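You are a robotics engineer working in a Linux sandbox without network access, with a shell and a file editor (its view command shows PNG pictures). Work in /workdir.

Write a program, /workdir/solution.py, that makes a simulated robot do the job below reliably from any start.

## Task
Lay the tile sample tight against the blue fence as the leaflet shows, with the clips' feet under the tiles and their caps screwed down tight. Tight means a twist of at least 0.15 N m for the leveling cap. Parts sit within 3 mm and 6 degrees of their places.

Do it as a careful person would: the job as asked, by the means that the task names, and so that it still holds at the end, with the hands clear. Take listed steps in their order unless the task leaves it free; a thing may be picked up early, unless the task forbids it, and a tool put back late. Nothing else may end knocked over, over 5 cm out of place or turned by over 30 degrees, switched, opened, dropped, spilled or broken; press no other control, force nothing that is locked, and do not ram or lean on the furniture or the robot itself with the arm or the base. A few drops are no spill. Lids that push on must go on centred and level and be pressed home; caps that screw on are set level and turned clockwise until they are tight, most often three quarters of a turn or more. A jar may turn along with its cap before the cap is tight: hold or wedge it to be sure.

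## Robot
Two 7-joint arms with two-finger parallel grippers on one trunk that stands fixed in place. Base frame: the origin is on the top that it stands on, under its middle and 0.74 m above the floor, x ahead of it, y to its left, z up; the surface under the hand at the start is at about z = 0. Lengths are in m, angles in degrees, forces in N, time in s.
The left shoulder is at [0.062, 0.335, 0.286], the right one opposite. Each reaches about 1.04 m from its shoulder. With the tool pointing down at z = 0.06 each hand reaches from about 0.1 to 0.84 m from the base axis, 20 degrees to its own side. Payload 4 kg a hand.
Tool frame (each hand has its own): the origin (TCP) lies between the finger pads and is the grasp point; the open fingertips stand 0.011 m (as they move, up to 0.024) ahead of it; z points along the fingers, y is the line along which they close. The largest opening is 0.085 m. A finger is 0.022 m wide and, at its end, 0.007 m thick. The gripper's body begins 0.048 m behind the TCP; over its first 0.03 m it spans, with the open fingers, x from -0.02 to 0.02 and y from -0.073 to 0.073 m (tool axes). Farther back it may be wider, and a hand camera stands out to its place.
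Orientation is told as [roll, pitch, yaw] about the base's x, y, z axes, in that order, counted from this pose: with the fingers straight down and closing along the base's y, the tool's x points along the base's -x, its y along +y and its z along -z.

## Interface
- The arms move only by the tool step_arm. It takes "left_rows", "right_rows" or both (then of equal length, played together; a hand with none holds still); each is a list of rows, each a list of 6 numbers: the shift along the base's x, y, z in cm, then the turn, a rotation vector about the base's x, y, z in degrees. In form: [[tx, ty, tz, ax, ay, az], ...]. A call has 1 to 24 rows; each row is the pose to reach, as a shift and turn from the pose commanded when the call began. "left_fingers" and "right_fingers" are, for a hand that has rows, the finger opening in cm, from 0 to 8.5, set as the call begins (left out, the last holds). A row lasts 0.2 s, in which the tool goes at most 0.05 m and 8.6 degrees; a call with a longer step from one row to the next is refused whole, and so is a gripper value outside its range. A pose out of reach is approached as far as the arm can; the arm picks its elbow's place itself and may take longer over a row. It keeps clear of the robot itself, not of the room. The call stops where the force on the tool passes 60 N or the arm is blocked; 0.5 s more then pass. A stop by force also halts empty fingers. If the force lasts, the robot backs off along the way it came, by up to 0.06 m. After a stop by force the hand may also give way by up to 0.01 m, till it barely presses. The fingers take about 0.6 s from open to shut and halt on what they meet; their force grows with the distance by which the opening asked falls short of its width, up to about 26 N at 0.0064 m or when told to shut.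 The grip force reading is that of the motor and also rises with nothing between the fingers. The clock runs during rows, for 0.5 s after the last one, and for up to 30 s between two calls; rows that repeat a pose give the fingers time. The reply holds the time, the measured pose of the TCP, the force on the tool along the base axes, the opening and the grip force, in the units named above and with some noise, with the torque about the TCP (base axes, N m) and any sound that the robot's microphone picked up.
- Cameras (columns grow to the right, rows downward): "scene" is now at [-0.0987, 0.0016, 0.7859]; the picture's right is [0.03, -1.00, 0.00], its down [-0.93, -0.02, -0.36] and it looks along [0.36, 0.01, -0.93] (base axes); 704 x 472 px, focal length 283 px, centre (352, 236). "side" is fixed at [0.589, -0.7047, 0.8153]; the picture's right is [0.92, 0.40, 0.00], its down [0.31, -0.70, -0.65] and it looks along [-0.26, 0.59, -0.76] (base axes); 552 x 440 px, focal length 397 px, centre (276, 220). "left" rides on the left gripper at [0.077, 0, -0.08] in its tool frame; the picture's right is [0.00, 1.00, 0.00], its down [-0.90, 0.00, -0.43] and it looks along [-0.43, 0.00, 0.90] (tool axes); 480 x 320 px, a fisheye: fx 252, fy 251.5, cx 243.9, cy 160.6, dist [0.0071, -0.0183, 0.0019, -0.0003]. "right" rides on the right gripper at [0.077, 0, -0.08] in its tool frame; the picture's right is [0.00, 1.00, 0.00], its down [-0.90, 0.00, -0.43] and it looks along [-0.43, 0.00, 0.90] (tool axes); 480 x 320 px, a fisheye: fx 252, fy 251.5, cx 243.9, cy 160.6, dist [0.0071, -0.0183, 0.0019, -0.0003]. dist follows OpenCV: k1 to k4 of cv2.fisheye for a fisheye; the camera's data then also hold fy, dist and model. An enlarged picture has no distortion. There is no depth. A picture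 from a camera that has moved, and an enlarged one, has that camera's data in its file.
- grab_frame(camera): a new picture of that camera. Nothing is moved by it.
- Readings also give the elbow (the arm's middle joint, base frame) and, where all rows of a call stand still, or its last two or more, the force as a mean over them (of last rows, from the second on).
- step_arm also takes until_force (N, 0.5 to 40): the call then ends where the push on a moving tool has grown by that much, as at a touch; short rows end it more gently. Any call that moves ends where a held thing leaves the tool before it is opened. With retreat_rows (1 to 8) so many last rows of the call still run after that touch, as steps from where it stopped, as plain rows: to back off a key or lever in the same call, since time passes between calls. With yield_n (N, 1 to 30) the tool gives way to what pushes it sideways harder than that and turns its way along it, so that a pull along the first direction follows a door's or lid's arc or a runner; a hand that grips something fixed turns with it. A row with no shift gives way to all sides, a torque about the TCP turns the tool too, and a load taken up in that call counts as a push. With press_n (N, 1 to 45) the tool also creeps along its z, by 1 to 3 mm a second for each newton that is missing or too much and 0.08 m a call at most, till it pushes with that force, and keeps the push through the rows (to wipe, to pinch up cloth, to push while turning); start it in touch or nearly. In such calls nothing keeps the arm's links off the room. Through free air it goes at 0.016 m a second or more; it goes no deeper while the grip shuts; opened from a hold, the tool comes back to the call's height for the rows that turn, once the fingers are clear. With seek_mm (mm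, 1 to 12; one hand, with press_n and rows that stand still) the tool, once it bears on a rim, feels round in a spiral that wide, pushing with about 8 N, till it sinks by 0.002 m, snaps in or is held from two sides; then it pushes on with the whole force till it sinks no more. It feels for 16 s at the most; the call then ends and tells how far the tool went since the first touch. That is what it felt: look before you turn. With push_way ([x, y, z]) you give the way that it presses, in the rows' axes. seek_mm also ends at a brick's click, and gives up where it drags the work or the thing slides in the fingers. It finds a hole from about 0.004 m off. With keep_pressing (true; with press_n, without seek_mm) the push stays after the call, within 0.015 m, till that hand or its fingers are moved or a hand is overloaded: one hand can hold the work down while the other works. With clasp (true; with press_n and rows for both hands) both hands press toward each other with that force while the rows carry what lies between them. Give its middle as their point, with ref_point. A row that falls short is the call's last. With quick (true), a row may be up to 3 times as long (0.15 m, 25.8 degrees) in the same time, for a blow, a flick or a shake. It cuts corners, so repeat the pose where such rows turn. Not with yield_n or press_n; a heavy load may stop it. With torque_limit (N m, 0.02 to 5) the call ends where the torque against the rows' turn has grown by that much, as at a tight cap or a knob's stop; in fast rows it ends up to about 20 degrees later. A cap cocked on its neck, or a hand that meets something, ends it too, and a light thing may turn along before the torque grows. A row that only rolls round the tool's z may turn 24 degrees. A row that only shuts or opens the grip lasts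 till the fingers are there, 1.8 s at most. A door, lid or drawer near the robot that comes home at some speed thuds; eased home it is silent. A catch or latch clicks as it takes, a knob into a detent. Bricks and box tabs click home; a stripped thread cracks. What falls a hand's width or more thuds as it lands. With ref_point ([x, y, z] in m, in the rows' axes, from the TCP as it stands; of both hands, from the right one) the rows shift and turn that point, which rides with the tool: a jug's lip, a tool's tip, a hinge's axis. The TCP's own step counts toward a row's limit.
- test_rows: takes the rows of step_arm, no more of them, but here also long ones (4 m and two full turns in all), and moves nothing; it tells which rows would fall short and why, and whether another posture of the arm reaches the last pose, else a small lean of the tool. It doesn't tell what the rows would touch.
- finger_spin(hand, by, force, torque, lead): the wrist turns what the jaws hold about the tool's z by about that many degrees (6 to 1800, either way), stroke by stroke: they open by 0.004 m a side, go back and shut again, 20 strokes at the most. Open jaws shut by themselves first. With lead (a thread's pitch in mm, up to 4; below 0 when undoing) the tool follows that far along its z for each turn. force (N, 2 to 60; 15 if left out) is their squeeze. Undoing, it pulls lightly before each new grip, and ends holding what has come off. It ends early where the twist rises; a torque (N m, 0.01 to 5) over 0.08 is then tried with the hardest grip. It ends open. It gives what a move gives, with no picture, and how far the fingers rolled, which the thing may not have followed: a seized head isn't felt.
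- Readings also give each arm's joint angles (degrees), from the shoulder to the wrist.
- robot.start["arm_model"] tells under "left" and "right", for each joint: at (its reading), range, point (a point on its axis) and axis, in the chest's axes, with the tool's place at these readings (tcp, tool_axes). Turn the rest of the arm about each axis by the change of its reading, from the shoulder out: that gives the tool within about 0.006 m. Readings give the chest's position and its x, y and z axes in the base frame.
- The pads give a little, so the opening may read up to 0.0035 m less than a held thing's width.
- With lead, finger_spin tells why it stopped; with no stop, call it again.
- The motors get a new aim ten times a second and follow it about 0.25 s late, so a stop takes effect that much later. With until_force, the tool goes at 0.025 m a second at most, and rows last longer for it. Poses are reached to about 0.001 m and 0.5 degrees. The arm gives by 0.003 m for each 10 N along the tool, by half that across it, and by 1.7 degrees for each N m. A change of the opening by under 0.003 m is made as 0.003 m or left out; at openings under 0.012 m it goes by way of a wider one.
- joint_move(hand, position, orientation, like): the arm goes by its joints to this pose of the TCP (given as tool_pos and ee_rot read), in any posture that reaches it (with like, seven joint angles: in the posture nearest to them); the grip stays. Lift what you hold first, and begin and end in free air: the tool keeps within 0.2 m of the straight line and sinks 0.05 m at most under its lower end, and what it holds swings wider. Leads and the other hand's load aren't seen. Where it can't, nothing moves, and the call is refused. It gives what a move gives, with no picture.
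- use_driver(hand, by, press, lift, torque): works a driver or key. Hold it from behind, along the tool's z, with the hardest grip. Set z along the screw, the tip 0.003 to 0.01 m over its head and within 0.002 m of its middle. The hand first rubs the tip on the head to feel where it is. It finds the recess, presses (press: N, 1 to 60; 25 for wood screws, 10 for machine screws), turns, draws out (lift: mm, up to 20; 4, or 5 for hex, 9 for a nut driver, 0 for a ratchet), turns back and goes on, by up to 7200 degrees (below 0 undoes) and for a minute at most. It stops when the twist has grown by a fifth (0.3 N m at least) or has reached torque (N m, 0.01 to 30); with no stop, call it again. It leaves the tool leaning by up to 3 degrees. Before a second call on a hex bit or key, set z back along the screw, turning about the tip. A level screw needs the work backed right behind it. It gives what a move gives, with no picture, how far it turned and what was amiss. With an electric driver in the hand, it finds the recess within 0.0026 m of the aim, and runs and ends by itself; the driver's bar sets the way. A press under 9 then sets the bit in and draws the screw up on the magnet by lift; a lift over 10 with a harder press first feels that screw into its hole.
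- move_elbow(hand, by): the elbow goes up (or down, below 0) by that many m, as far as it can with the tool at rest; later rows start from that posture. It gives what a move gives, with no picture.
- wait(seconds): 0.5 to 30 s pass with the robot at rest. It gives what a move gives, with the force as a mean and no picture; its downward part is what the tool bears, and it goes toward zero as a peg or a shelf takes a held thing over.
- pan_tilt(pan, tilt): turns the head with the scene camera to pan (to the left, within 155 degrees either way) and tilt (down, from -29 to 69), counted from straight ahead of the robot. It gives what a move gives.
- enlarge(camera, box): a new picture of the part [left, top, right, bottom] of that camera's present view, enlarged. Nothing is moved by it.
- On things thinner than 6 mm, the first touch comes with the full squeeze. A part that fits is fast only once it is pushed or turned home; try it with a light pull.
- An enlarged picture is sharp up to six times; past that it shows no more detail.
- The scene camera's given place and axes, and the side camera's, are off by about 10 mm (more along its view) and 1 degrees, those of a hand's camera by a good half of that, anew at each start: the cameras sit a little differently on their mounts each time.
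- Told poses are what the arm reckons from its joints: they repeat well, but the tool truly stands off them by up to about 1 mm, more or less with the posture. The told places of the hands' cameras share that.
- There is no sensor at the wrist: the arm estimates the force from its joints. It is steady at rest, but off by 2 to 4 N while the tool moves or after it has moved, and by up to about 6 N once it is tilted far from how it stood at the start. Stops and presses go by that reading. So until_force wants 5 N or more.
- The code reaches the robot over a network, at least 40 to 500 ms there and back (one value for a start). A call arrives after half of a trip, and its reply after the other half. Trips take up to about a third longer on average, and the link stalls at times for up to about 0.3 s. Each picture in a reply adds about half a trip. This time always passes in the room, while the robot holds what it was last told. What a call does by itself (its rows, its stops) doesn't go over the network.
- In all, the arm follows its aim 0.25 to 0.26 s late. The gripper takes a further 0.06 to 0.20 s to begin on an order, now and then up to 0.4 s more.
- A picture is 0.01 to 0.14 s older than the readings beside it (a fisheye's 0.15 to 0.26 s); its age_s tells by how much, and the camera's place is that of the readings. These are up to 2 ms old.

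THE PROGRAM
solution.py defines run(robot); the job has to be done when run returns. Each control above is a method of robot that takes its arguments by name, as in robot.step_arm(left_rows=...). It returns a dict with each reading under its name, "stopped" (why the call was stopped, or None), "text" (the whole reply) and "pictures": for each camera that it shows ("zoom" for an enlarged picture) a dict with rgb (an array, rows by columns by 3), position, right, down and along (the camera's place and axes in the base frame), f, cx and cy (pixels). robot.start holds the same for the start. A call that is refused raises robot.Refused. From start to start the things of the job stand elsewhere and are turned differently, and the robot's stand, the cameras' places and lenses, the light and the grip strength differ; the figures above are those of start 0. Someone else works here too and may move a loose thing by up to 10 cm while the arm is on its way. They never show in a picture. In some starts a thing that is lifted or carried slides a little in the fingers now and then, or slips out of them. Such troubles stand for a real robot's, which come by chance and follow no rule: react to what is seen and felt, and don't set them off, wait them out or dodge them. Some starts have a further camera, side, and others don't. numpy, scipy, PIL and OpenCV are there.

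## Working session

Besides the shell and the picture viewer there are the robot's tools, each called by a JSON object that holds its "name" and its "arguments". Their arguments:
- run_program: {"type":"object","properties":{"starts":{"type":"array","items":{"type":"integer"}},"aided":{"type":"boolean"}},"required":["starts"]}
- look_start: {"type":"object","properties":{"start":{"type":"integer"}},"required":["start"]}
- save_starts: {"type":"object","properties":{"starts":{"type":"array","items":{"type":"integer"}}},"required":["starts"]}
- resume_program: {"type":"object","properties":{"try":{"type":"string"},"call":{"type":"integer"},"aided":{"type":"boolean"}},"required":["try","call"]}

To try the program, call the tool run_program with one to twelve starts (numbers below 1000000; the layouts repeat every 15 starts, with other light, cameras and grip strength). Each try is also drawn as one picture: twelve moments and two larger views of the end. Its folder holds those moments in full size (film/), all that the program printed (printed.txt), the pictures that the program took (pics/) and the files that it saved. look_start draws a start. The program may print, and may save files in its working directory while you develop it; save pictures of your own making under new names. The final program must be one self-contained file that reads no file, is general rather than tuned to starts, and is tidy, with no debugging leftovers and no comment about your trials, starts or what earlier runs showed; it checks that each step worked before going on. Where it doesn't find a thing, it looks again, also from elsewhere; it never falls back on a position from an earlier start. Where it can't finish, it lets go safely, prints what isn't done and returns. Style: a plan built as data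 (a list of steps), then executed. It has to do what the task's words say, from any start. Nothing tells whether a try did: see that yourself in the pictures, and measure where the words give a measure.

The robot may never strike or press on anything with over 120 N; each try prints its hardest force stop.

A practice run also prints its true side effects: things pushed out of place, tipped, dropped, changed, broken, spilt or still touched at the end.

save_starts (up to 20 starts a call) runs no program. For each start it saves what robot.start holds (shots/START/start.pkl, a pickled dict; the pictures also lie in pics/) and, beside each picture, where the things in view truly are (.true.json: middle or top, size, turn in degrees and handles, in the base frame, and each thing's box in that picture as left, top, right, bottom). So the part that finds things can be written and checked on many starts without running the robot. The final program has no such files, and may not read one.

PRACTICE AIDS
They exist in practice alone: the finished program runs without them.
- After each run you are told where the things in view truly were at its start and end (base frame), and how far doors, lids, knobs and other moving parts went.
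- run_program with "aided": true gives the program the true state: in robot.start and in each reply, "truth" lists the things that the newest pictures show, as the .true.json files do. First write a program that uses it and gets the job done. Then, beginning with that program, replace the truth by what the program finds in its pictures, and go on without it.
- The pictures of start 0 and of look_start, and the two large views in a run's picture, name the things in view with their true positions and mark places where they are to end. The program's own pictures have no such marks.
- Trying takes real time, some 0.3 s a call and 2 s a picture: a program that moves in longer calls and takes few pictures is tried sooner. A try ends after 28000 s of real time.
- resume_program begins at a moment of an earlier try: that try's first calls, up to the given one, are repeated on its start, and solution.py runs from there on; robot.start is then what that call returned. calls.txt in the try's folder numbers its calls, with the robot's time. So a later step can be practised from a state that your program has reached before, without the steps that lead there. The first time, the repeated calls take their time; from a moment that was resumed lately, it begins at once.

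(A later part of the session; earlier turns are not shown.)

```bash
cd /workdir && cat src/30_room.py src/40_arm.py
```

```text
# ------------------------------------------------------------------------- reach and obstacles

SIDES = {"left": 1, "right": -1}
UPPER_ARM, FOREARM, HAND = 0.4208, 0.3143, 0.3095
ARM_RADIUS = 0.047
WIDE_OPEN = 0.070
CRUISE = 0.072          # a hand and its load travel no lower than this
HOVER = CRUISE + 0.012  # from here a hand looks at a part before taking it
ABOVE_ALL = 0.31        # nothing on or near the table is as tall


def shoulder(side):
    return np.array([0.06, 0.33 * SIDES[side], 0.286])


def parking_pose(side):
    x, y, _ = shoulder(side) + apply(turn(z=40 * SIDES[side]), [0.44, 0, 0])
    return flat(x, y, 0.34, -50 * SIDES[side]) @ DOWN


class Posture:
    """How an arm reaches each of several tool poses, with its elbow straight up."""

    def __init__(self, side, poses):
        poses = np.reshape(poses, (-1, 4, 4))
        self.wrists = poses[:, :3, 3] - HAND * poses[:, :3, 2]
        x, y, z = (self.wrists - shoulder(side)).T
        span = np.sqrt(x * x + y * y + z * z)

        def corner(a, b, opposite):
            return np.arccos(np.clip((a * a + b * b - opposite ** 2) / (2 * a * b), -1, 1))

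        swing = np.arctan2(y, x)
        pitch = np.arctan2(np.hypot(x, y), z) - corner(UPPER_ARM, span, FOREARM)
        bend = np.pi - corner(UPPER_ARM, FOREARM, span)
        upper = Rotation.from_euler("ZY", np.c_[swing, pitch])
        self.elbows = shoulder(side) + upper.apply([0, 0, UPPER_ARM])
        forearm = Rotation.from_euler("ZY", np.c_[swing, pitch + bend]).as_matrix()
        w = forearm.transpose(0, 2, 1) @ poses[:, :3, :3] * [-1, -1, 1]
        twist, nod = np.arctan2(w[:, 1, 2], w[:, 0, 2]), np.arccos(np.clip(w[:, 2, 2], -1, 1))
        roll = np.arctan2(w[:, 2, 1], -w[:, 2, 0])
        s = SIDES[side]
        self.joints = np.degrees(np.c_[-s * swing, pitch, 0 * pitch, bend, s * twist, nod, s * roll])
        swing, _, _, bend, twist, nod, roll = abs(self.joints).T
        self.possible = ((swing < 165) & (bend > 14) & (bend < 143.5) & (twist < 125)
                         & (nod > 5) & (nod < 110) & (roll < 168))
        near_limits = [(bend - 133) / 10, (38 - bend) / 15, (roll - 135) / 20, (20 - nod) / 15,
                       (twist - 80) / 40]
        self.strain = np.where(self.possible, (np.maximum(near_limits, 0) ** 2).sum(0), np.inf)

    def is_smooth(self):
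        """Whether the arm can go through the poses one after the other."""
        return self.possible.all() and abs(np.diff(self.joints[:, 6])).max(initial=0) < 60


def line(a, b, step=0.02):
    return np.linspace(a, b, int(np.linalg.norm(np.subtract(b, a)) / step) + 2)


def robot_bodies(side):
    """What of the robot itself is in this arm's way, as (points, distance to keep) pairs."""
    other = "left" if side == "right" else "right"
    parked = Posture(other, parking_pose(other))
    joints = [shoulder(other), parked.elbows[0], parked.wrists[0]]
    columns = [line(shoulder(s) * [1, 1, 0], shoulder(s) + [0, 0, 0.02], 0.015) for s in SIDES]
    return [(post(0.052, 0.0, 0.06, 0.012), 0.010),
            (filled((-0.115, 0.08), (-0.03, 0.03), (0.095, 0.115), 0.015), 0.012),
            (line([0, 0, 0.06], [0, 0, 0.10]), 0.045),
            (line([0, 0, 0.11], [-0.16, 0, 0.74]), 0.034),
            (np.vstack(columns), 0.060),
            (np.vstack([line(a, b) for a, b in zip(joints, joints[1:])]), 0.08),
            (line(parked.wrists[0], parking_pose(other)[:3, 3] + [0, 0, 0.06]), 0.12)]


def leaflet_cloud():
    up = spread(0, 1, 0.065)
    faces = [np.c_[foot + (-LEAFLET_LEAN - foot) * up, 0 * up, LEAFLET_HEIGHT * up]
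             for foot in (0.0, -0.07, -0.13, -LEAFLET_DEPTH)]
    return np.vstack([np.vstack(faces) + [0, y, 0] for y in spread(-0.21, 0.21, 0.02)])


def within(polygon, points):
    """How far each point lies inside a convex polygon; negative outside."""
    sides = np.roll(polygon, -1, 0) - polygon
    inward = sides[:, ::-1] * [-1, 1] / np.maximum(np.linalg.norm(sides, axis=1, keepdims=True), 1e-9)
    return ((np.asarray(points)[..., None, :2] - polygon) * inward).sum(-1).min(-1)


def box_distance(points, boxes):
    outside = np.maximum(np.maximum(boxes[:, 0] - points[:, None], points[:, None] - boxes[:, 1]), 0)
    return np.sqrt((outside ** 2).sum(-1).min(1))


@dataclass
class Load:
    """A part in a hand."""
    kind: Kind
    grip: np.ndarray        # the tool's pose in the part's frame
    width: float


def extremes(gap, load=None):
    """The corners of the hand and of what it holds, in the tool frame."""
    points = [corners(b) for b in hand_boxes(gap)]
    if load:
        points.append(apply(inv(load.grip), corners(load.kind.bounds)))
    return np.vstack(points)


def raised(pose, height, gap, load=None, way=UP):
    """The pose, shifted along `way` till the hand's lowest point is at this height."""
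    return shift(*way / way[2] * (height - apply(pose, extremes(gap, load))[:, 2].min())) @ pose


class Obstacles:
    """All that one arm has to keep clear of."""

    def __init__(self, side, board, leaflet, table, clouds):
        self.side, self.board, self.table = side, board, table
        tall = robot_bodies(side) + [(apply(leaflet, leaflet_cloud()), 0.018)]
        fences = np.vstack([filled(*f, (FENCE_TOP, FENCE_TOP), 0.007) for f in FENCES])
        clouds = [apply(board, fences), *clouds]
        groups = tall + [(cloud, 0.0025) for cloud in clouds]
        self.from_above = cKDTree(np.vstack(clouds)[:, :2])
        self.points = np.vstack([points for points, _ in groups])
        self.margins = np.concatenate([np.full(len(points), margin) for points, margin in groups])
        self.tree = cKDTree(self.points)
        self.tall = np.arange(len(self.points)) < sum(len(points) for points, _ in tall)
        own_column = np.linalg.norm(self.points[:, :2] - shoulder(side)[:2], axis=1) < 0.001
        self.tall &= ~own_column

    def over_ground(self, points):
        """Whether the points are above the bed and the table, and high up where the table ends."""
        x, y, _ = apply(inv(self.board), points).T
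        over_bed = (abs(x - np.mean(BED[0])) < np.ptp(BED[0]) / 2 + 0.005) \
            & (abs(y - np.mean(BED[1])) < np.ptp(BED[1]) / 2 + 0.005)
        ground = np.where(within(self.table, points) < -0.09, 0.28, RIB_TOP * over_bed)
        return (points[:, 2] > ground + 0.0005).all()

    def room(self, poses, gap, load=None, wanted=0.0):
        """The least spare distance of the arm to any obstacle; the search ends below `wanted`."""
        boxes, outermost = hand_boxes(gap), extremes(gap)
        posture = Posture(self.side, poses)
        least = 0.05
        for pose, wrist, elbow in zip(np.reshape(poses, (-1, 4, 4)), posture.wrists, posture.elbows):
            if not self.over_ground(np.vstack([apply(pose, outermost), wrist - [0, 0, ARM_RADIUS]])):
                return -1.0
            near = self.tree.query_ball_point(apply(pose, [0, 0, -0.06]), 0.24)
            local = apply(inv(pose), self.points[near])
            spare = [box_distance(local, boxes) - self.margins[near]]
            if load:
                spare.append(box_distance(apply(load.grip, local), load.kind.bounds[None]) - self.margins[near])
            for a, b in ((apply(pose, [0, 0, -0.19]), wrist), (wrist, elbow)):
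                offsets = self.points[self.tall] - a
                along = np.clip(offsets @ (b - a) / ((b - a) @ (b - a)), 0, 1)
                distance = np.linalg.norm(offsets - along[:, None] * (b - a), axis=1)
                spare.append(distance - self.margins[self.tall] - ARM_RADIUS)
            least = min(least, np.concatenate(spare).min())
            if least < wanted:
                break
        return least

    def hazard(self, path, load):
        """A measure of the harm that the load could do or take if it fell on this path."""
        clouds = np.array([apply(pose @ inv(load.grip), load.kind.cloud) for pose in path])
        over_things = self.from_above.query(clouds[..., :2])[0].min(1) < 0.02
        to_edge = within(self.table, clouds.mean(1))
        return (1 + 3 * over_things + 10 * ramp(-to_edge, -0.12, -0.04) + 60 * (clouds[..., 2].min(1) - CRUISE)).sum()

    def can_descend(self, pose, gap, way=UP):
        """Whether the hand can come down to this pose, and leave it, along `way`."""
        path = [pose] + straight(pose, raised(pose, HOVER, gap, way=way), 0.012)
        return Posture(self.side, path).possible.all() and self.room(path, gap) >= 0


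# ---------------------------------------------------------------------------------------- paths

def straight(start, goal, step=0.04, angle=7.5, least=1):
    """Evenly spaced poses after `start`, up to `goal`."""
    way, about = goal[:3, 3] - start[:3, 3], turn_vector(goal @ inv(start))
    n = int(max(least, np.ceil(np.linalg.norm(way) / step), np.ceil(np.linalg.norm(about) / angle)))
    return [placed(turn(*about * i / n) @ start, start[:3, 3] + way * i / n) for i in range(1, n + 1)]


def polar(side, pose):
    """A tool pose as seen from the shoulder: the wrist's bearing and distance, the tool's height,
    its lean (two numbers) and its roll."""
    x, y, _ = apply(pose, [0, 0, -HAND]) - shoulder(side)
    bearing = np.degrees(np.arctan2(y, x))
    local = turn(z=-bearing) @ pose @ DOWN
    tip = tipping(local)
    return np.array([bearing, np.hypot(x, y), pose[2, 3], tip[0], tip[1], heading(turn(*-tip) @ local)])


def sweep(side, start, goal, turns, bulge, height, outermost):
    """A path round the shoulder that keeps the hand's outermost points above `height`."""
    a, b = polar(side, start), polar(side, goal)
    b[5] = a[5] + wrap(b[5] - a[5]) + 360 * turns
    share = np.linspace(0, 1, 240)
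    bearing, radius, z, tip_x, tip_y, roll = (a + share[:, None] * (b - a)).T
    radius = np.maximum(radius + bulge * np.sin(np.pi * share), min(a[1], b[1], 0.255))
    swing = Rotation.from_rotvec(np.outer(bearing, [0, 0, 1]), degrees=True)
    rotations = (swing * Rotation.from_rotvec(np.c_[tip_x, tip_y, 0 * z], degrees=True)
                 * Rotation.from_rotvec(np.outer(roll, [0, 0, 1]), degrees=True))
    poses = np.tile(np.eye(4), (len(z), 1, 1))
    poses[:, :3, :3] = rotations.as_matrix() @ DOWN[:3, :3]
    z = np.maximum(z, height - (poses[:, 2, :3] @ outermost.T).min(1))
    stretch = max(0.70, *(np.linalg.norm(apply(pose, [0, 0, -HAND]) - shoulder(side)) for pose in (start, goal)))
    radius = np.minimum(radius, np.sqrt(stretch ** 2 - (z - HAND * poses[:, 2, 2] - shoulder(side)[2]) ** 2))
    poses[:, :3, 3] = shoulder(side) + swing.apply(np.outer(radius, [1, 0, 0])) + HAND * poses[:, :3, 2]
    poses[:, 2, 3] = z
    effort = np.maximum(np.linalg.norm(np.diff(poses[:, :3, 3], axis=0), axis=1) / 0.04,
                        np.degrees((rotations[1:] * rotations[:-1].inv()).magnitude()) / 7.0)
    done = np.r_[0, np.cumsum(effort + 1e-9)]
    rows = np.searchsorted(done, np.linspace(0, done[-1], int(done[-1]) + 2)[1:-1])
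    return [poses[0], *poses[rows], poses[-1]]


def legs(start, goal):
    """A straight stretch of a path with a pause at either end, so that no corner is cut."""
    return [start, *straight(start, goal), goal] if np.linalg.norm((goal - start)[:3, 3]) > 0.002 else []


def routes(obstacles, start, goal, gap, load):
    """Yields free paths from one pose to another, the plainest first: up, across and down."""
    side, outermost = obstacles.side, extremes(gap, load)

    def aloft(pose):
        return max(pose, raised(pose, CRUISE, gap, load), key=lambda p: p[2, 3])

    def is_safe(path):
        """A load is carried low and over the table."""
        points = np.array(path)[:, :3, 3]
        return not load or (within(obstacles.table, points).min() > inset and points[:, 2].max() < 0.21)

    def link(a, b, turns, bulge=0.0, height=CRUISE):
        across = sweep(side, a, b, turns, bulge, height, outermost)
        path = legs(a, across[0]) + across[1:] + legs(across[-1], b)
        free = (Posture(side, path[min(2, len(path) - 1):]).is_smooth() and is_safe(path)
                and obstacles.room(path, gap, load, wanted) >= wanted)
        return path if free else None

    def any_link(a, b):
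        return link(a, b, 0) or link(a, b, 1) or link(a, b, -1)

    first, last = aloft(start), aloft(goal)
    up, down = legs(start, first), legs(last, goal)
    wanted = min(0.010, obstacles.room([first, last], gap, load, -1.0) - 0.002)
    inset = min(0.07, *within(obstacles.table, [first[:3, 3], last[:3, 3]])) - 0.015
    detours = sorted(itertools.product((0, 1, -1), (0, -0.07, 0.07, -0.15, 0.15), (CRUISE, 0.14, 0.21)),
                     key=lambda d: 0.02 * abs(d[0]) + 0.6 * abs(d[1]) + d[2])
    paths = filter(None, (link(first, last, *detour) for detour in detours))
    for path in sorted(paths, key=lambda p: obstacles.hazard(p, load)) if load else paths:
        yield up + path + down

    # In a tight spot, grow trees of free paths out from both ends till they meet.
    random = np.random.default_rng(0)
    heads, tails = [(first, up)], [(last, down)]
    for i in range(400):
        tree = (heads, tails)[i % 2]
        pose, known = tree[random.integers(len(tree))]
        stop = aloft(placed(turn(z=random.normal(0, 35)) @ pose, pose[:3, 3] + random.normal(0, 0.07, 3)))
        if Posture(side, stop).strain[0] > 2 or obstacles.room([stop], gap, load) < wanted:
            continue
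        path = any_link(pose, stop) if tree is heads else any_link(stop, pose)
        if path:
            tree.append((stop, known + path + [stop] if tree is heads else [stop] + path + known))
            pairs = [(tree[-1], tail) for tail in tails] if tree is heads else [(head, tree[-1]) for head in heads]
            for (a, before), (b, after) in sorted(pairs, key=lambda pair: apart(pair[0][0], pair[1][0]))[:3]:
                path = any_link(a, b)
                if path:
                    yield before + path + after

# ----------------------------------------------------------------------------------------- arms

class Setback(Exception):
    """Something went otherwise than planned; the step can be tried again."""


class Askew(Setback):
    """The part has slid in the hand."""


class Arm:
    """One arm with its hand and camera."""

    def __init__(self, robot, side):
        self.robot, self.side = robot, side
        self.note(robot.start)
        self.aim = self.pose                    # the pose last commanded
        self.lens = robot.start["pictures"][side]
        self.camera = inv(self.pose) @ View.told_pose(self.lens)
        self.mount = np.eye(4)                  # the camera's error of mounting
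        self.table_colour = USUAL_TABLE_COLOUR
        self.board = None                       # the board's pose as this arm reckons it
        self.load = None
        self.dropped = None                     # a part that slipped out, about where it did
        self.parked = False
        self.way_out = UP                       # how the hand leaves the spot where it is

    def note(self, reply):
        pose = shift(*reply[self.side + "_tool_pos"])
        pose[:3, :3] = Rotation.from_euler("xyz", reply[self.side + "_ee_rot"], degrees=True).as_matrix()
        self.pose = pose @ DOWN
        self.gap = reply[self.side + "_finger_gap"]
        self.twist = reply[self.side + "_torque"][2]
        self.joints = np.array(reply[self.side + "_joint angles"])
        self.elbow = np.array(reply[self.side + "_elbow"])

    def held(self):
        return Part(self.load.kind, self.pose @ inv(self.load.grip))

    def rows(self, poses, base):
        rows, last = [], np.zeros(3)
        for pose in poses:
            about = turn_vector(pose @ inv(base))
            other_way = about * (1 - 360 / max(np.linalg.norm(about), 1e-9))
            last = min(about, other_way, key=lambda v: np.linalg.norm(v - last))
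            rows.append(np.r_[100 * (pose - base)[:3, 3], last].round(4).tolist())
        return {self.side + "_rows": rows}

    def play(self, poses, base, gap=None, **options):
        """Goes through the poses, taking `base` for the present one. True if a limit in the options ends it."""
        if gap is not None:
            options[self.side + "_fingers"] = round(100 * gap, 2)
        self.parked = False
        for first in range(0, len(poses), 24):
            reply = self.robot.step_arm(**self.rows(poses[first:first + 24], base), **options)
            self.note(reply)
            base = self.aim = poses[first:first + 24][-1]
            stopped = reply["stopped"] or ""
            if stopped or "press_n" in options:
                self.aim = self.pose
            if self.load and ("left the tool" in stopped or self.gap < 0.7 * self.load.width):
                self.dropped, self.load = self.held(), None
                raise Setback(f"the {self.dropped.kind.name} slipped out of the fingers")
            if "asked" in stopped:
                return True
            if stopped:
                raise Setback(f"the {self.side} arm {stopped}")
        return False

    def follow(self, path, gap=None):
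        """Moves through free air and comes to rest."""
        # The joints stick a little, so only half of a small gap between aim and pose is to be trusted.
        near = np.linalg.norm((self.aim - self.pose)[:3, 3]) < 0.0015
        halfway = straight(self.pose, self.aim, angle=180, least=2)[0]
        self.play(path + path[-1:], halfway if near else self.pose, gap)
        miss = inv(path[-1]) @ self.pose
        if np.linalg.norm(miss[:3, 3]) > 0.004 or np.linalg.norm(turn_vector(miss)) > 2.5:
            self.aim = self.pose
            raise Setback(f"the {self.side} arm fell short of its pose")

    def glide(self, goal, gap=None, step=0.03):
        self.follow(straight(self.pose, goal, step), gap)

    def settle(self, goal):
        """Moves to a pose close by, and once more if it misses it by much."""
        self.glide(goal, step=0.015)
        if apart(self.pose, goal) > 0.0008:
            self.glide(goal)

    def bear(self, way, step=0.002, **options):
        """Shifts the tool from its commanded pose, as it must while it touches something."""
        return self.play(straight(self.aim, shift(*way) @ self.aim, step), self.aim, **options)

    def lower(self, depth, force=6.0):
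        """Sinks by `depth`, against its way out, or till it meets something. Returns how far it stopped short."""
        bottom, way = self.pose[2, 3] - depth, self.way_out / self.way_out[2]
        for _ in range(4):
            before = self.pose[2, 3]
            if not self.bear(way * (bottom - before), 0.004, until_force=force):
                break
            if before - self.pose[2, 3] < 0.0015 or self.pose[2, 3] - bottom < 0.0025:
                break
            self.bear(way * 0.0008)       # the force reading wanders, so a touch has to repeat
        return self.pose[2, 3] - bottom

    def fingers(self, gap):
        self.play([self.aim], self.aim, gap)

    def release(self, gap):
        self.load = None
        self.fingers(gap)

    def rise(self, height=CRUISE):
        goal = raised(self.pose, height, self.gap, self.load, self.way_out)
        if goal[2, 3] > self.pose[2, 3] + 0.001:
            self.glide(goal, step=0.02)
        self.way_out = UP

    def can_follow(self, path):
        picked = np.unique(np.linspace(0, len(path) - 1, 24).round().astype(int))
        reply = self.robot.test_rows(**self.rows([path[i] for i in picked], self.pose))
        return "every row is in reach" in reply["text"]

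    def mend_posture(self):
        """Brings the elbow back up if it has wandered aside."""
        if Posture(self.side, self.pose).elbows[0, 2] - self.elbow[2] > 0.02:
            self.note(self.robot.move_elbow(hand=self.side, by=0.2))
            self.aim = self.pose

    def is_twisted(self):
        """Whether the joints hold the tool in another way than the paths are planned for."""
        return abs(self.joints[2]) > 95 or abs(self.joints[4]) > 150 or self.joints[5] < -15 or self.joints[1] < -8

    def withdraw(self, goal):
        """Goes to a pose high above everything, and gets the joints as the paths are planned for."""
        self.rise(ABOVE_ALL)
        paths = [sweep(self.side, self.pose, goal, turns, 0, ABOVE_ALL, extremes(self.gap)) for turns in (0, 1, -1)]
        for path in [] if self.is_twisted() else paths:
            posture = Posture(self.side, path[min(4, len(path) - 1):])
            if posture.is_smooth() and abs(posture.joints[0, 6] - self.joints[6]) < 100 and self.can_follow(path):
                return self.follow(path)
        self.rise(ABOVE_ALL + 0.09)
        high = shift(z=0.08) @ goal
        angles = Rotation.from_matrix((high @ DOWN)[:3, :3]).as_euler("xyz", degrees=True)
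        self.note(self.robot.joint_move(hand=self.side, position=high[:3, 3].tolist(), orientation=angles.tolist(),
                                        like=Posture(self.side, high).joints[0].tolist()))
        self.aim = self.pose
        self.glide(goal)

    def picture(self, around=None, half=None):
        """A picture of the hand's camera: plain, or enlarged to `half` pixels round a point."""
        def as_view(picture):
            return View(picture, self.pose, self.pose @ self.camera).correct(self.mount)

        if half is None:
            view = as_view(self.robot.grab_frame(camera=self.side)["pictures"][self.side])
        else:
            frame = as_view(self.lens).frame(around, half)
            view = as_view(self.robot.enlarge(camera=self.side, box=frame)["pictures"]["zoom"])
        view.set_table_colour(self.table_colour)
        return view.hide([apply(self.pose, corners(b)) for b in hand_boxes(self.gap)[:BOXES_IN_SIGHT]])

    def close_view(self, part):
        """A picture that shows a part near the fingers as large as it can."""
        if part.kind is GREEN:
            return self.picture()
        return self.picture(part.middle, 240 if part.kind is CREAM else 105)
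```

```bash
cd /workdir && cat src/50_bench.py
```

```text
# ---------------------------------------------------------------------------- the robot's bench

# A point of the board to look at, the tool's height and the angle of the last joint.
CALIBRATION_VIEWS = [*(((0.05, 0.08, 0), 0.22, roll) for roll in (-110, 0, 110)),
                     ((-0.01, 0.245, 0), 0.095, 110), ((0.014, 0.008, 0), 0.095, 110),
                     ((0.014, 0.008, 0), 0.095, -50), ((0.1775, -0.01, 0), 0.095, -110)]


def on_board(board, points, margin=0.0):
    """Whether any of the points is over the bed."""
    low, high = np.transpose(BED)
    points = apply(inv(board), points)[..., :2]
    return ((points > low - margin) & (points < high + margin)).all(-1).any()


def offsets(place, pose):
    """How far each corner of a part in this pose is out from its place, along x and along y."""
    ends = corners(place.kind.bounds) * place.kind.is_tile
    return (apply(aligned(pose, 180), ends) - apply(place.pose, ends))[:, :2]


def as_laid(place, pose):
    """The pose set level, if a part in it only needs pushing or screwing to be at this place; else None."""
    kind, middle = place.kind, apply(pose, place.kind.middle)
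    z = middle[2] - kind.middle[2]
    level = flat(*middle[:2], z if kind is CAP else place.z, wrap(heading(pose), kind.period))
    low, high = offsets(place, level).min(0), offsets(place, level).max(0)
    if kind is CAP:
        fits = np.hypot(*high) < 0.004 and z < THREAD_START + 0.004
    elif kind is CLIP:
        fits = -0.003 < high[0] < 0.035 and abs(high[1]) < 0.003 and abs(z - place.z) < 0.002
    else:
        fits = low.min() > -0.0025 and high[0] < 0.07 and high[1] < 0.15 and abs(z - place.z) < 0.0022
    return level if fits and abs(heading(level)) < (12 if kind is CLIP else 25) and pose[2, 2] > 0.99 else None


class Bench:
    """What the robot knows of its table, and how it looks at it and gets about over it."""

    def __init__(self, robot):
        self.robot = robot
        self.arms = [Arm(robot, side) for side in SIDES]
        self.board = None
        self.leaflet = self.table = None        # in the board's frame
        self.loose = []                         # the parts that are yet to be laid
        self.laid = {}                          # place -> its part's pose in the board's frame
        self.missing = []                       # parts to look for, in the poses last known

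    def parts(self, board):
        return self.loose + [Part(place.kind, board @ pose) for place, pose in self.laid.items()]

    def count(self, kind):
        return sum(part.kind is kind for part in self.parts(self.board))

    def next_place(self, kind):
        return min((place for place in PLACES if place.kind is kind), key=lambda place: place in self.laid)

    def lose(self, thing, complaint):
        """Gives up what is known of a loose part, or of the part at a place. Returns the setback to raise."""
        if thing in self.laid:
            thing = Part(thing.kind, self.board @ self.laid.pop(thing))
        self.loose = [part for part in self.loose if part is not thing]
        self.missing.append(thing)
        return Setback(f"the {thing.kind.name} {complaint}")

    # Getting about

    def outline_of_table(self):
        return apply(self.board, self.table)[:, :2]

    def obstacles(self, arm, without=()):
        board = self.board if arm.board is None else arm.board
        clouds = [part.cloud for part in self.loose if part not in without]
        clouds += [apply(board @ pose, place.kind.cloud) for place, pose in self.laid.items() if place not in without]
        return Obstacles(arm.side, board, board @ self.leaflet, self.outline_of_table(), clouds)

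    def effort(self, arm, poses):
        """A measure of how far and how awkward each pose is for this arm."""
        poses = np.reshape(poses, (-1, 4, 4))
        posture = Posture(arm.side, poses)
        swap = any(not other.parked for other in self.arms if other is not arm)
        across = np.maximum(0, -SIDES[arm.side] * poses[:, 1, 3] - 0.08)
        return (posture.strain + np.linalg.norm(poses[:, :3, 3] - arm.pose[:3, 3], axis=1)
                + abs(posture.joints[:, 6] - arm.joints[6]) / 400 + 0.5 * swap + 5 * across)

    def by_ease(self, options):
        """Sorts (drawback, arm, pose, ...) options, drops those out of reach, and leaves off the drawback."""
        costs = np.array([option[0] for option in options], float)
        for arm in self.arms:
            own = [i for i, option in enumerate(options) if option[1] is arm]
            if own:
                costs[own] += self.effort(arm, [options[i][2] for i in own])
        return [options[i][1:] for i in np.argsort(costs)[:np.isfinite(costs).sum()]]

    def route(self, arm, goal, gap):
        """A free path that the arm can follow, or None."""
        arm.mend_posture()
        paths = routes(self.obstacles(arm), arm.pose, goal, gap, arm.load)
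        return next(filter(arm.can_follow, itertools.islice(paths, 6)), None)

    def travel(self, arm, goal, gap=None):
        """Takes a hand to a pose through free air, with the other one out of the way."""
        for other in self.arms:
            if other is not arm:
                self.park(other)
        if gap is not None and abs(gap - arm.gap) > 0.003:
            arm.rise()
        path = self.route(arm, goal, max(arm.gap, gap or 0))
        if path is None and not arm.parked and not arm.load:
            self.park(arm)
            path = self.route(arm, goal, max(arm.gap, gap or 0))
        if path is None:
            raise Setback(f"the {arm.side} hand has no free way")
        arm.follow(path, gap)

    def park(self, arm):
        """Takes a hand out of the way of the other one and of the head's view."""
        if not arm.parked:
            goal = parking_pose(arm.side)
            path = self.route(arm, goal, arm.gap) if self.leaflet is not None else None
            if path:
                arm.follow(path)
            else:
                arm.withdraw(goal)
            if arm.is_twisted():
                arm.withdraw(goal)
            arm.mend_posture()
            arm.parked = True

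    # Looking

    def view_point(self, point, height, arms=None, yaws=range(0, 360, 20), roll=None, unlike=()):
        """Brings a hand's camera to where it has a good view of the point. Returns the arm."""
        options = []
        for arm in arms or self.arms:
            stands = list(itertools.product(yaws, (0.2, 0.45, -0.1), (0, 0.4, -0.4, 0.8, -0.8), (1, 1.5)))
            poses = [flat(*point[:2], height * up, yaw) @ shift(back * height, aside * height) @ DOWN
                     for yaw, back, aside, up in stands]
            _, back, aside, up = np.transpose(stands)
            drawbacks = 2 * abs(back - 0.2) + 2 * abs(aside) + up
            if roll is not None:
                drawbacks += abs(Posture(arm.side, poses).joints[:, 6] - roll) / 60
            for view in unlike:
                distances = np.linalg.norm((poses @ arm.camera)[:, :2, 3] - view.origin[:2], axis=1)
                drawbacks += 4 * ramp(-distances, -0.16, 0.0)
            options += [(drawback, arm, pose) for drawback, pose in zip(drawbacks, poses)]
        obstacles = functools.cache(self.obstacles)
        for arm, pose in self.by_ease(options):
            if obstacles(arm).room([pose], WIDE_OPEN) > 0.012:
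                self.travel(arm, pose, WIDE_OPEN)
                return arm
        raise Setback("no hand can look there")

    def overview(self, pan=0):
        """A picture of the whole table from the head, set right by the board's screws."""
        for arm in self.arms:
            self.park(arm)
        self.robot.pan_tilt(pan=pan, tilt=68)
        view = View(self.robot.grab_frame(camera="scene")["pictures"]["scene"], np.eye(4))
        known = any(arm.board is not None for arm in self.arms)
        board = self.board if known else find_board(view)
        if board is None:
            raise Setback("the blue fence is not in sight")
        middle = apply(board, BOARD_MIDDLE)
        frame = view.frame(middle, 0.24 * view.focal[0] / np.linalg.norm(middle - view.origin))
        close = View(self.robot.enlarge(camera="scene", box=frame)["pictures"]["zoom"], np.eye(4))
        close.set_table_colour(view.set_table_colour(table_colour([view], board)))
        screws = find_screws(close, board)
        if len(screws) < 3:
            raise Setback("the screws of the fence are not in sight")
        mount, self.board, _ = solve_mount([(close, screws)], board, view.origin, known)
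        view.correct(mount)
        hull = find_table(view, self.board)
        self.table = apply(inv(self.board), np.c_[hull, np.zeros(len(hull))])
        self.leaflet = inv(self.board) @ find_leaflet(view, self.board)
        return view

    def calibrate(self, arm):
        """Learns how a hand's camera truly sits, and where the board is, from views of the screws."""
        board, views = self.board, []
        for spot, height, roll in CALIBRATION_VIEWS:
            self.view_point(apply(board, spot), height, [arm], roll=roll)
            views.append(arm.picture())
            if height > 0.15:
                arm.table_colour = table_colour(views, board)
            for view in views:
                view.set_table_colour(arm.table_colour)
            sightings = [(view, find_screws(view, board)) for view in views]
            if sum(len(found) for _, found in sightings) >= 6:
                arm.mount, board, miss = solve_mount(sightings, self.board, arm.camera[:3, 3])
        if sum(bool(found) for _, found in sightings) < len(views) - 2 or miss > 0.001:
            raise Setback(f"the {arm.side} camera doesn't show the fence's screws well")
        self.board = arm.board = board

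    def note_parts(self, view, middle, half):
        """Brings the list of standing parts up to date with a picture. Returns those that it shows."""
        view.hide([apply(self.board @ self.leaflet, LEAFLET_HULL)], grow=3)
        standing = [part for part in self.loose if part.stands]
        view = view.without(part for part in self.loose if not part.stands)
        seen = []
        for found in find_parts(view, middle, half, standing):
            if on_board(self.board, found.cloud, -0.008) or within(self.outline_of_table(), found.middle) < 0:
                continue
            same = [part for part in standing if part.kind is found.kind and part not in seen
                    and apart(part.pose, found.pose) < 0.9 * min(part.kind.size[:2])]
            part = min(same, key=lambda p: apart(p.pose, found.pose), default=found)
            part.pose = aligned(found.pose, part.kind.period, heading(part.pose))
            seen.append(part)
        self.loose = seen + [part for part in self.loose if part not in seen and not is_gone(view, part)]
        return seen

    def look(self, arm, part):
        """Looks at the parts round a standing one. Returns those that show."""
        view = arm.picture(part.middle, 240) if part.kind is CREAM else arm.picture()
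        return self.note_parts(view, part.middle, 0.2)

    def strange_spots(self, view, kind):
        """Where a picture shows a kind's colour that none of the known parts accounts for, the largest first."""
        view = view.without(part for part in self.parts(self.board) if part.kind is kind)
        spots = sorted(colour_spots(view, kind, 0.020), key=lambda spot: -spot[1])
        return [point for point, area in spots if 0.15 < area / np.prod(kind.size[:2]) < 4
                and within(self.outline_of_table(), point) > 0]

    def examine(self, kind, point):
        """Looks at a spot from three sides, and notes the part that lies there, however it does."""
        arms, views = self.arms, []
        for _ in range(3):
            arms = [self.view_point(point, 0.14 if kind.is_tile else 0.11, arms, unlike=views)]
            view = arms[0].picture() if kind.is_tile else arms[0].picture(point, 105)
            view.hide([apply(self.board @ self.leaflet, LEAFLET_HULL)])
            views.append(view.without(p for p in self.parts(arms[0].board) if p.kind is kind or not p.kind.is_tile))
        result = locate(views, kind, point)
        if result.agreement < 0.55 or result.in_sight < 0.25:
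            return
        free = [place for place in PLACES if place not in self.laid]
        for place in (p for p in free if p.kind is kind and (p is free[0] or kind is CAP)):
            pose = as_laid(place, inv(arms[0].board) @ result.pose)
            if pose is not None:
                self.laid[place] = pose
                return
        part = Part(kind, result.pose)
        if part.pose[2, 2] > 0.99 and part.middle[2] < kind.middle[2] + 0.0025:
            part.pose = fit(views, kind, flat(*part.middle[:2], 0, heading(part.pose)), doubt=0.003).pose
        self.loose.append(part)

    def take_stock(self, point):
        """Finds out anew how the parts round a point lie."""
        def in_plain_sight(part):
            return (np.linalg.norm(part.middle - point) < 0.12
                    and view.read(view.clear, view.project(part.cloud)).mean() > 0.8)

        view = self.view_point(point, 0.19).picture()
        known = list(self.loose)
        seen = self.note_parts(view, point, 0.25)
        self.loose = [part for part in self.loose if part in known and (part in seen or not in_plain_sight(part))]
        for kind in KINDS:
            for spot in self.strange_spots(view, kind):
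                if (np.linalg.norm(spot - point) < 0.22 and (self.count(kind) < NEEDED[kind] or not kind.is_tile)
                        and any(np.linalg.norm(spot - s) < 0.01 for s in self.strange_spots(view, kind))):
                    self.examine(kind, spot)

    def search(self, kind, wanted):
        """Looks till so many parts of a kind are known: from the head, then with the hands where the
        head sees that colour and where it sees least."""
        view = self.overview()
        middle = apply(self.board, BOARD_MIDDLE)
        self.note_parts(view, middle, 0.7)
        patch = filled((-0.07, 0.07), (-0.07, 0.07), (0, 0), 0.02)
        spots = [spot for spot in middle * [1, 1, 0] + filled((-0.6, 0.6), (-0.6, 0.6), (0, 0), 0.15)
                 if within(self.outline_of_table(), spot) > 0.02 and apply(inv(self.board @ self.leaflet), spot)[0] > 0]
        spots.sort(key=lambda spot: view.read(view.likeness("table"), view.project(spot + patch)).mean())
        for spot in self.strange_spots(view, kind)[:4] + spots:
            if self.count(kind) < wanted:
                with contextlib.suppress(Setback):
                    self.take_stock(spot)
        if self.count(kind) < wanted:
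            raise Trouble(f"no {kind.name} is to be found where a hand can take it")

    def find_missing(self):
        while self.missing:
            part = self.missing[-1]
            with contextlib.suppress(Setback):
                self.take_stock(part.middle * [1, 1, 0])
            if self.count(part.kind) < NEEDED[part.kind]:
                self.search(part.kind, NEEDED[part.kind])
            self.missing.pop()

    def hide_laid(self, view, arm, kinds):
        """Leaves the laid clips' stems or the laid caps out of a picture's measurements."""
        view.hide([apply(arm.board @ pose, np.vstack(place.kind.pieces[-1 - (place.kind is CAP):])[::3])
                   for place, pose in self.laid.items() if place.kind in kinds], grow=4)

    def measure(self, place, view, arm, model=None, freedoms=ON_A_LEVEL):
        """Updates a laid part's pose from a picture. False if it doesn't show there."""
        model = model or place.kind
        result = fit([view], model, arm.board @ self.laid[place], freedoms, doubt=0.005)
        if result.good:
            self.laid[place] = inv(arm.board) @ result.pose
        return result.good
```

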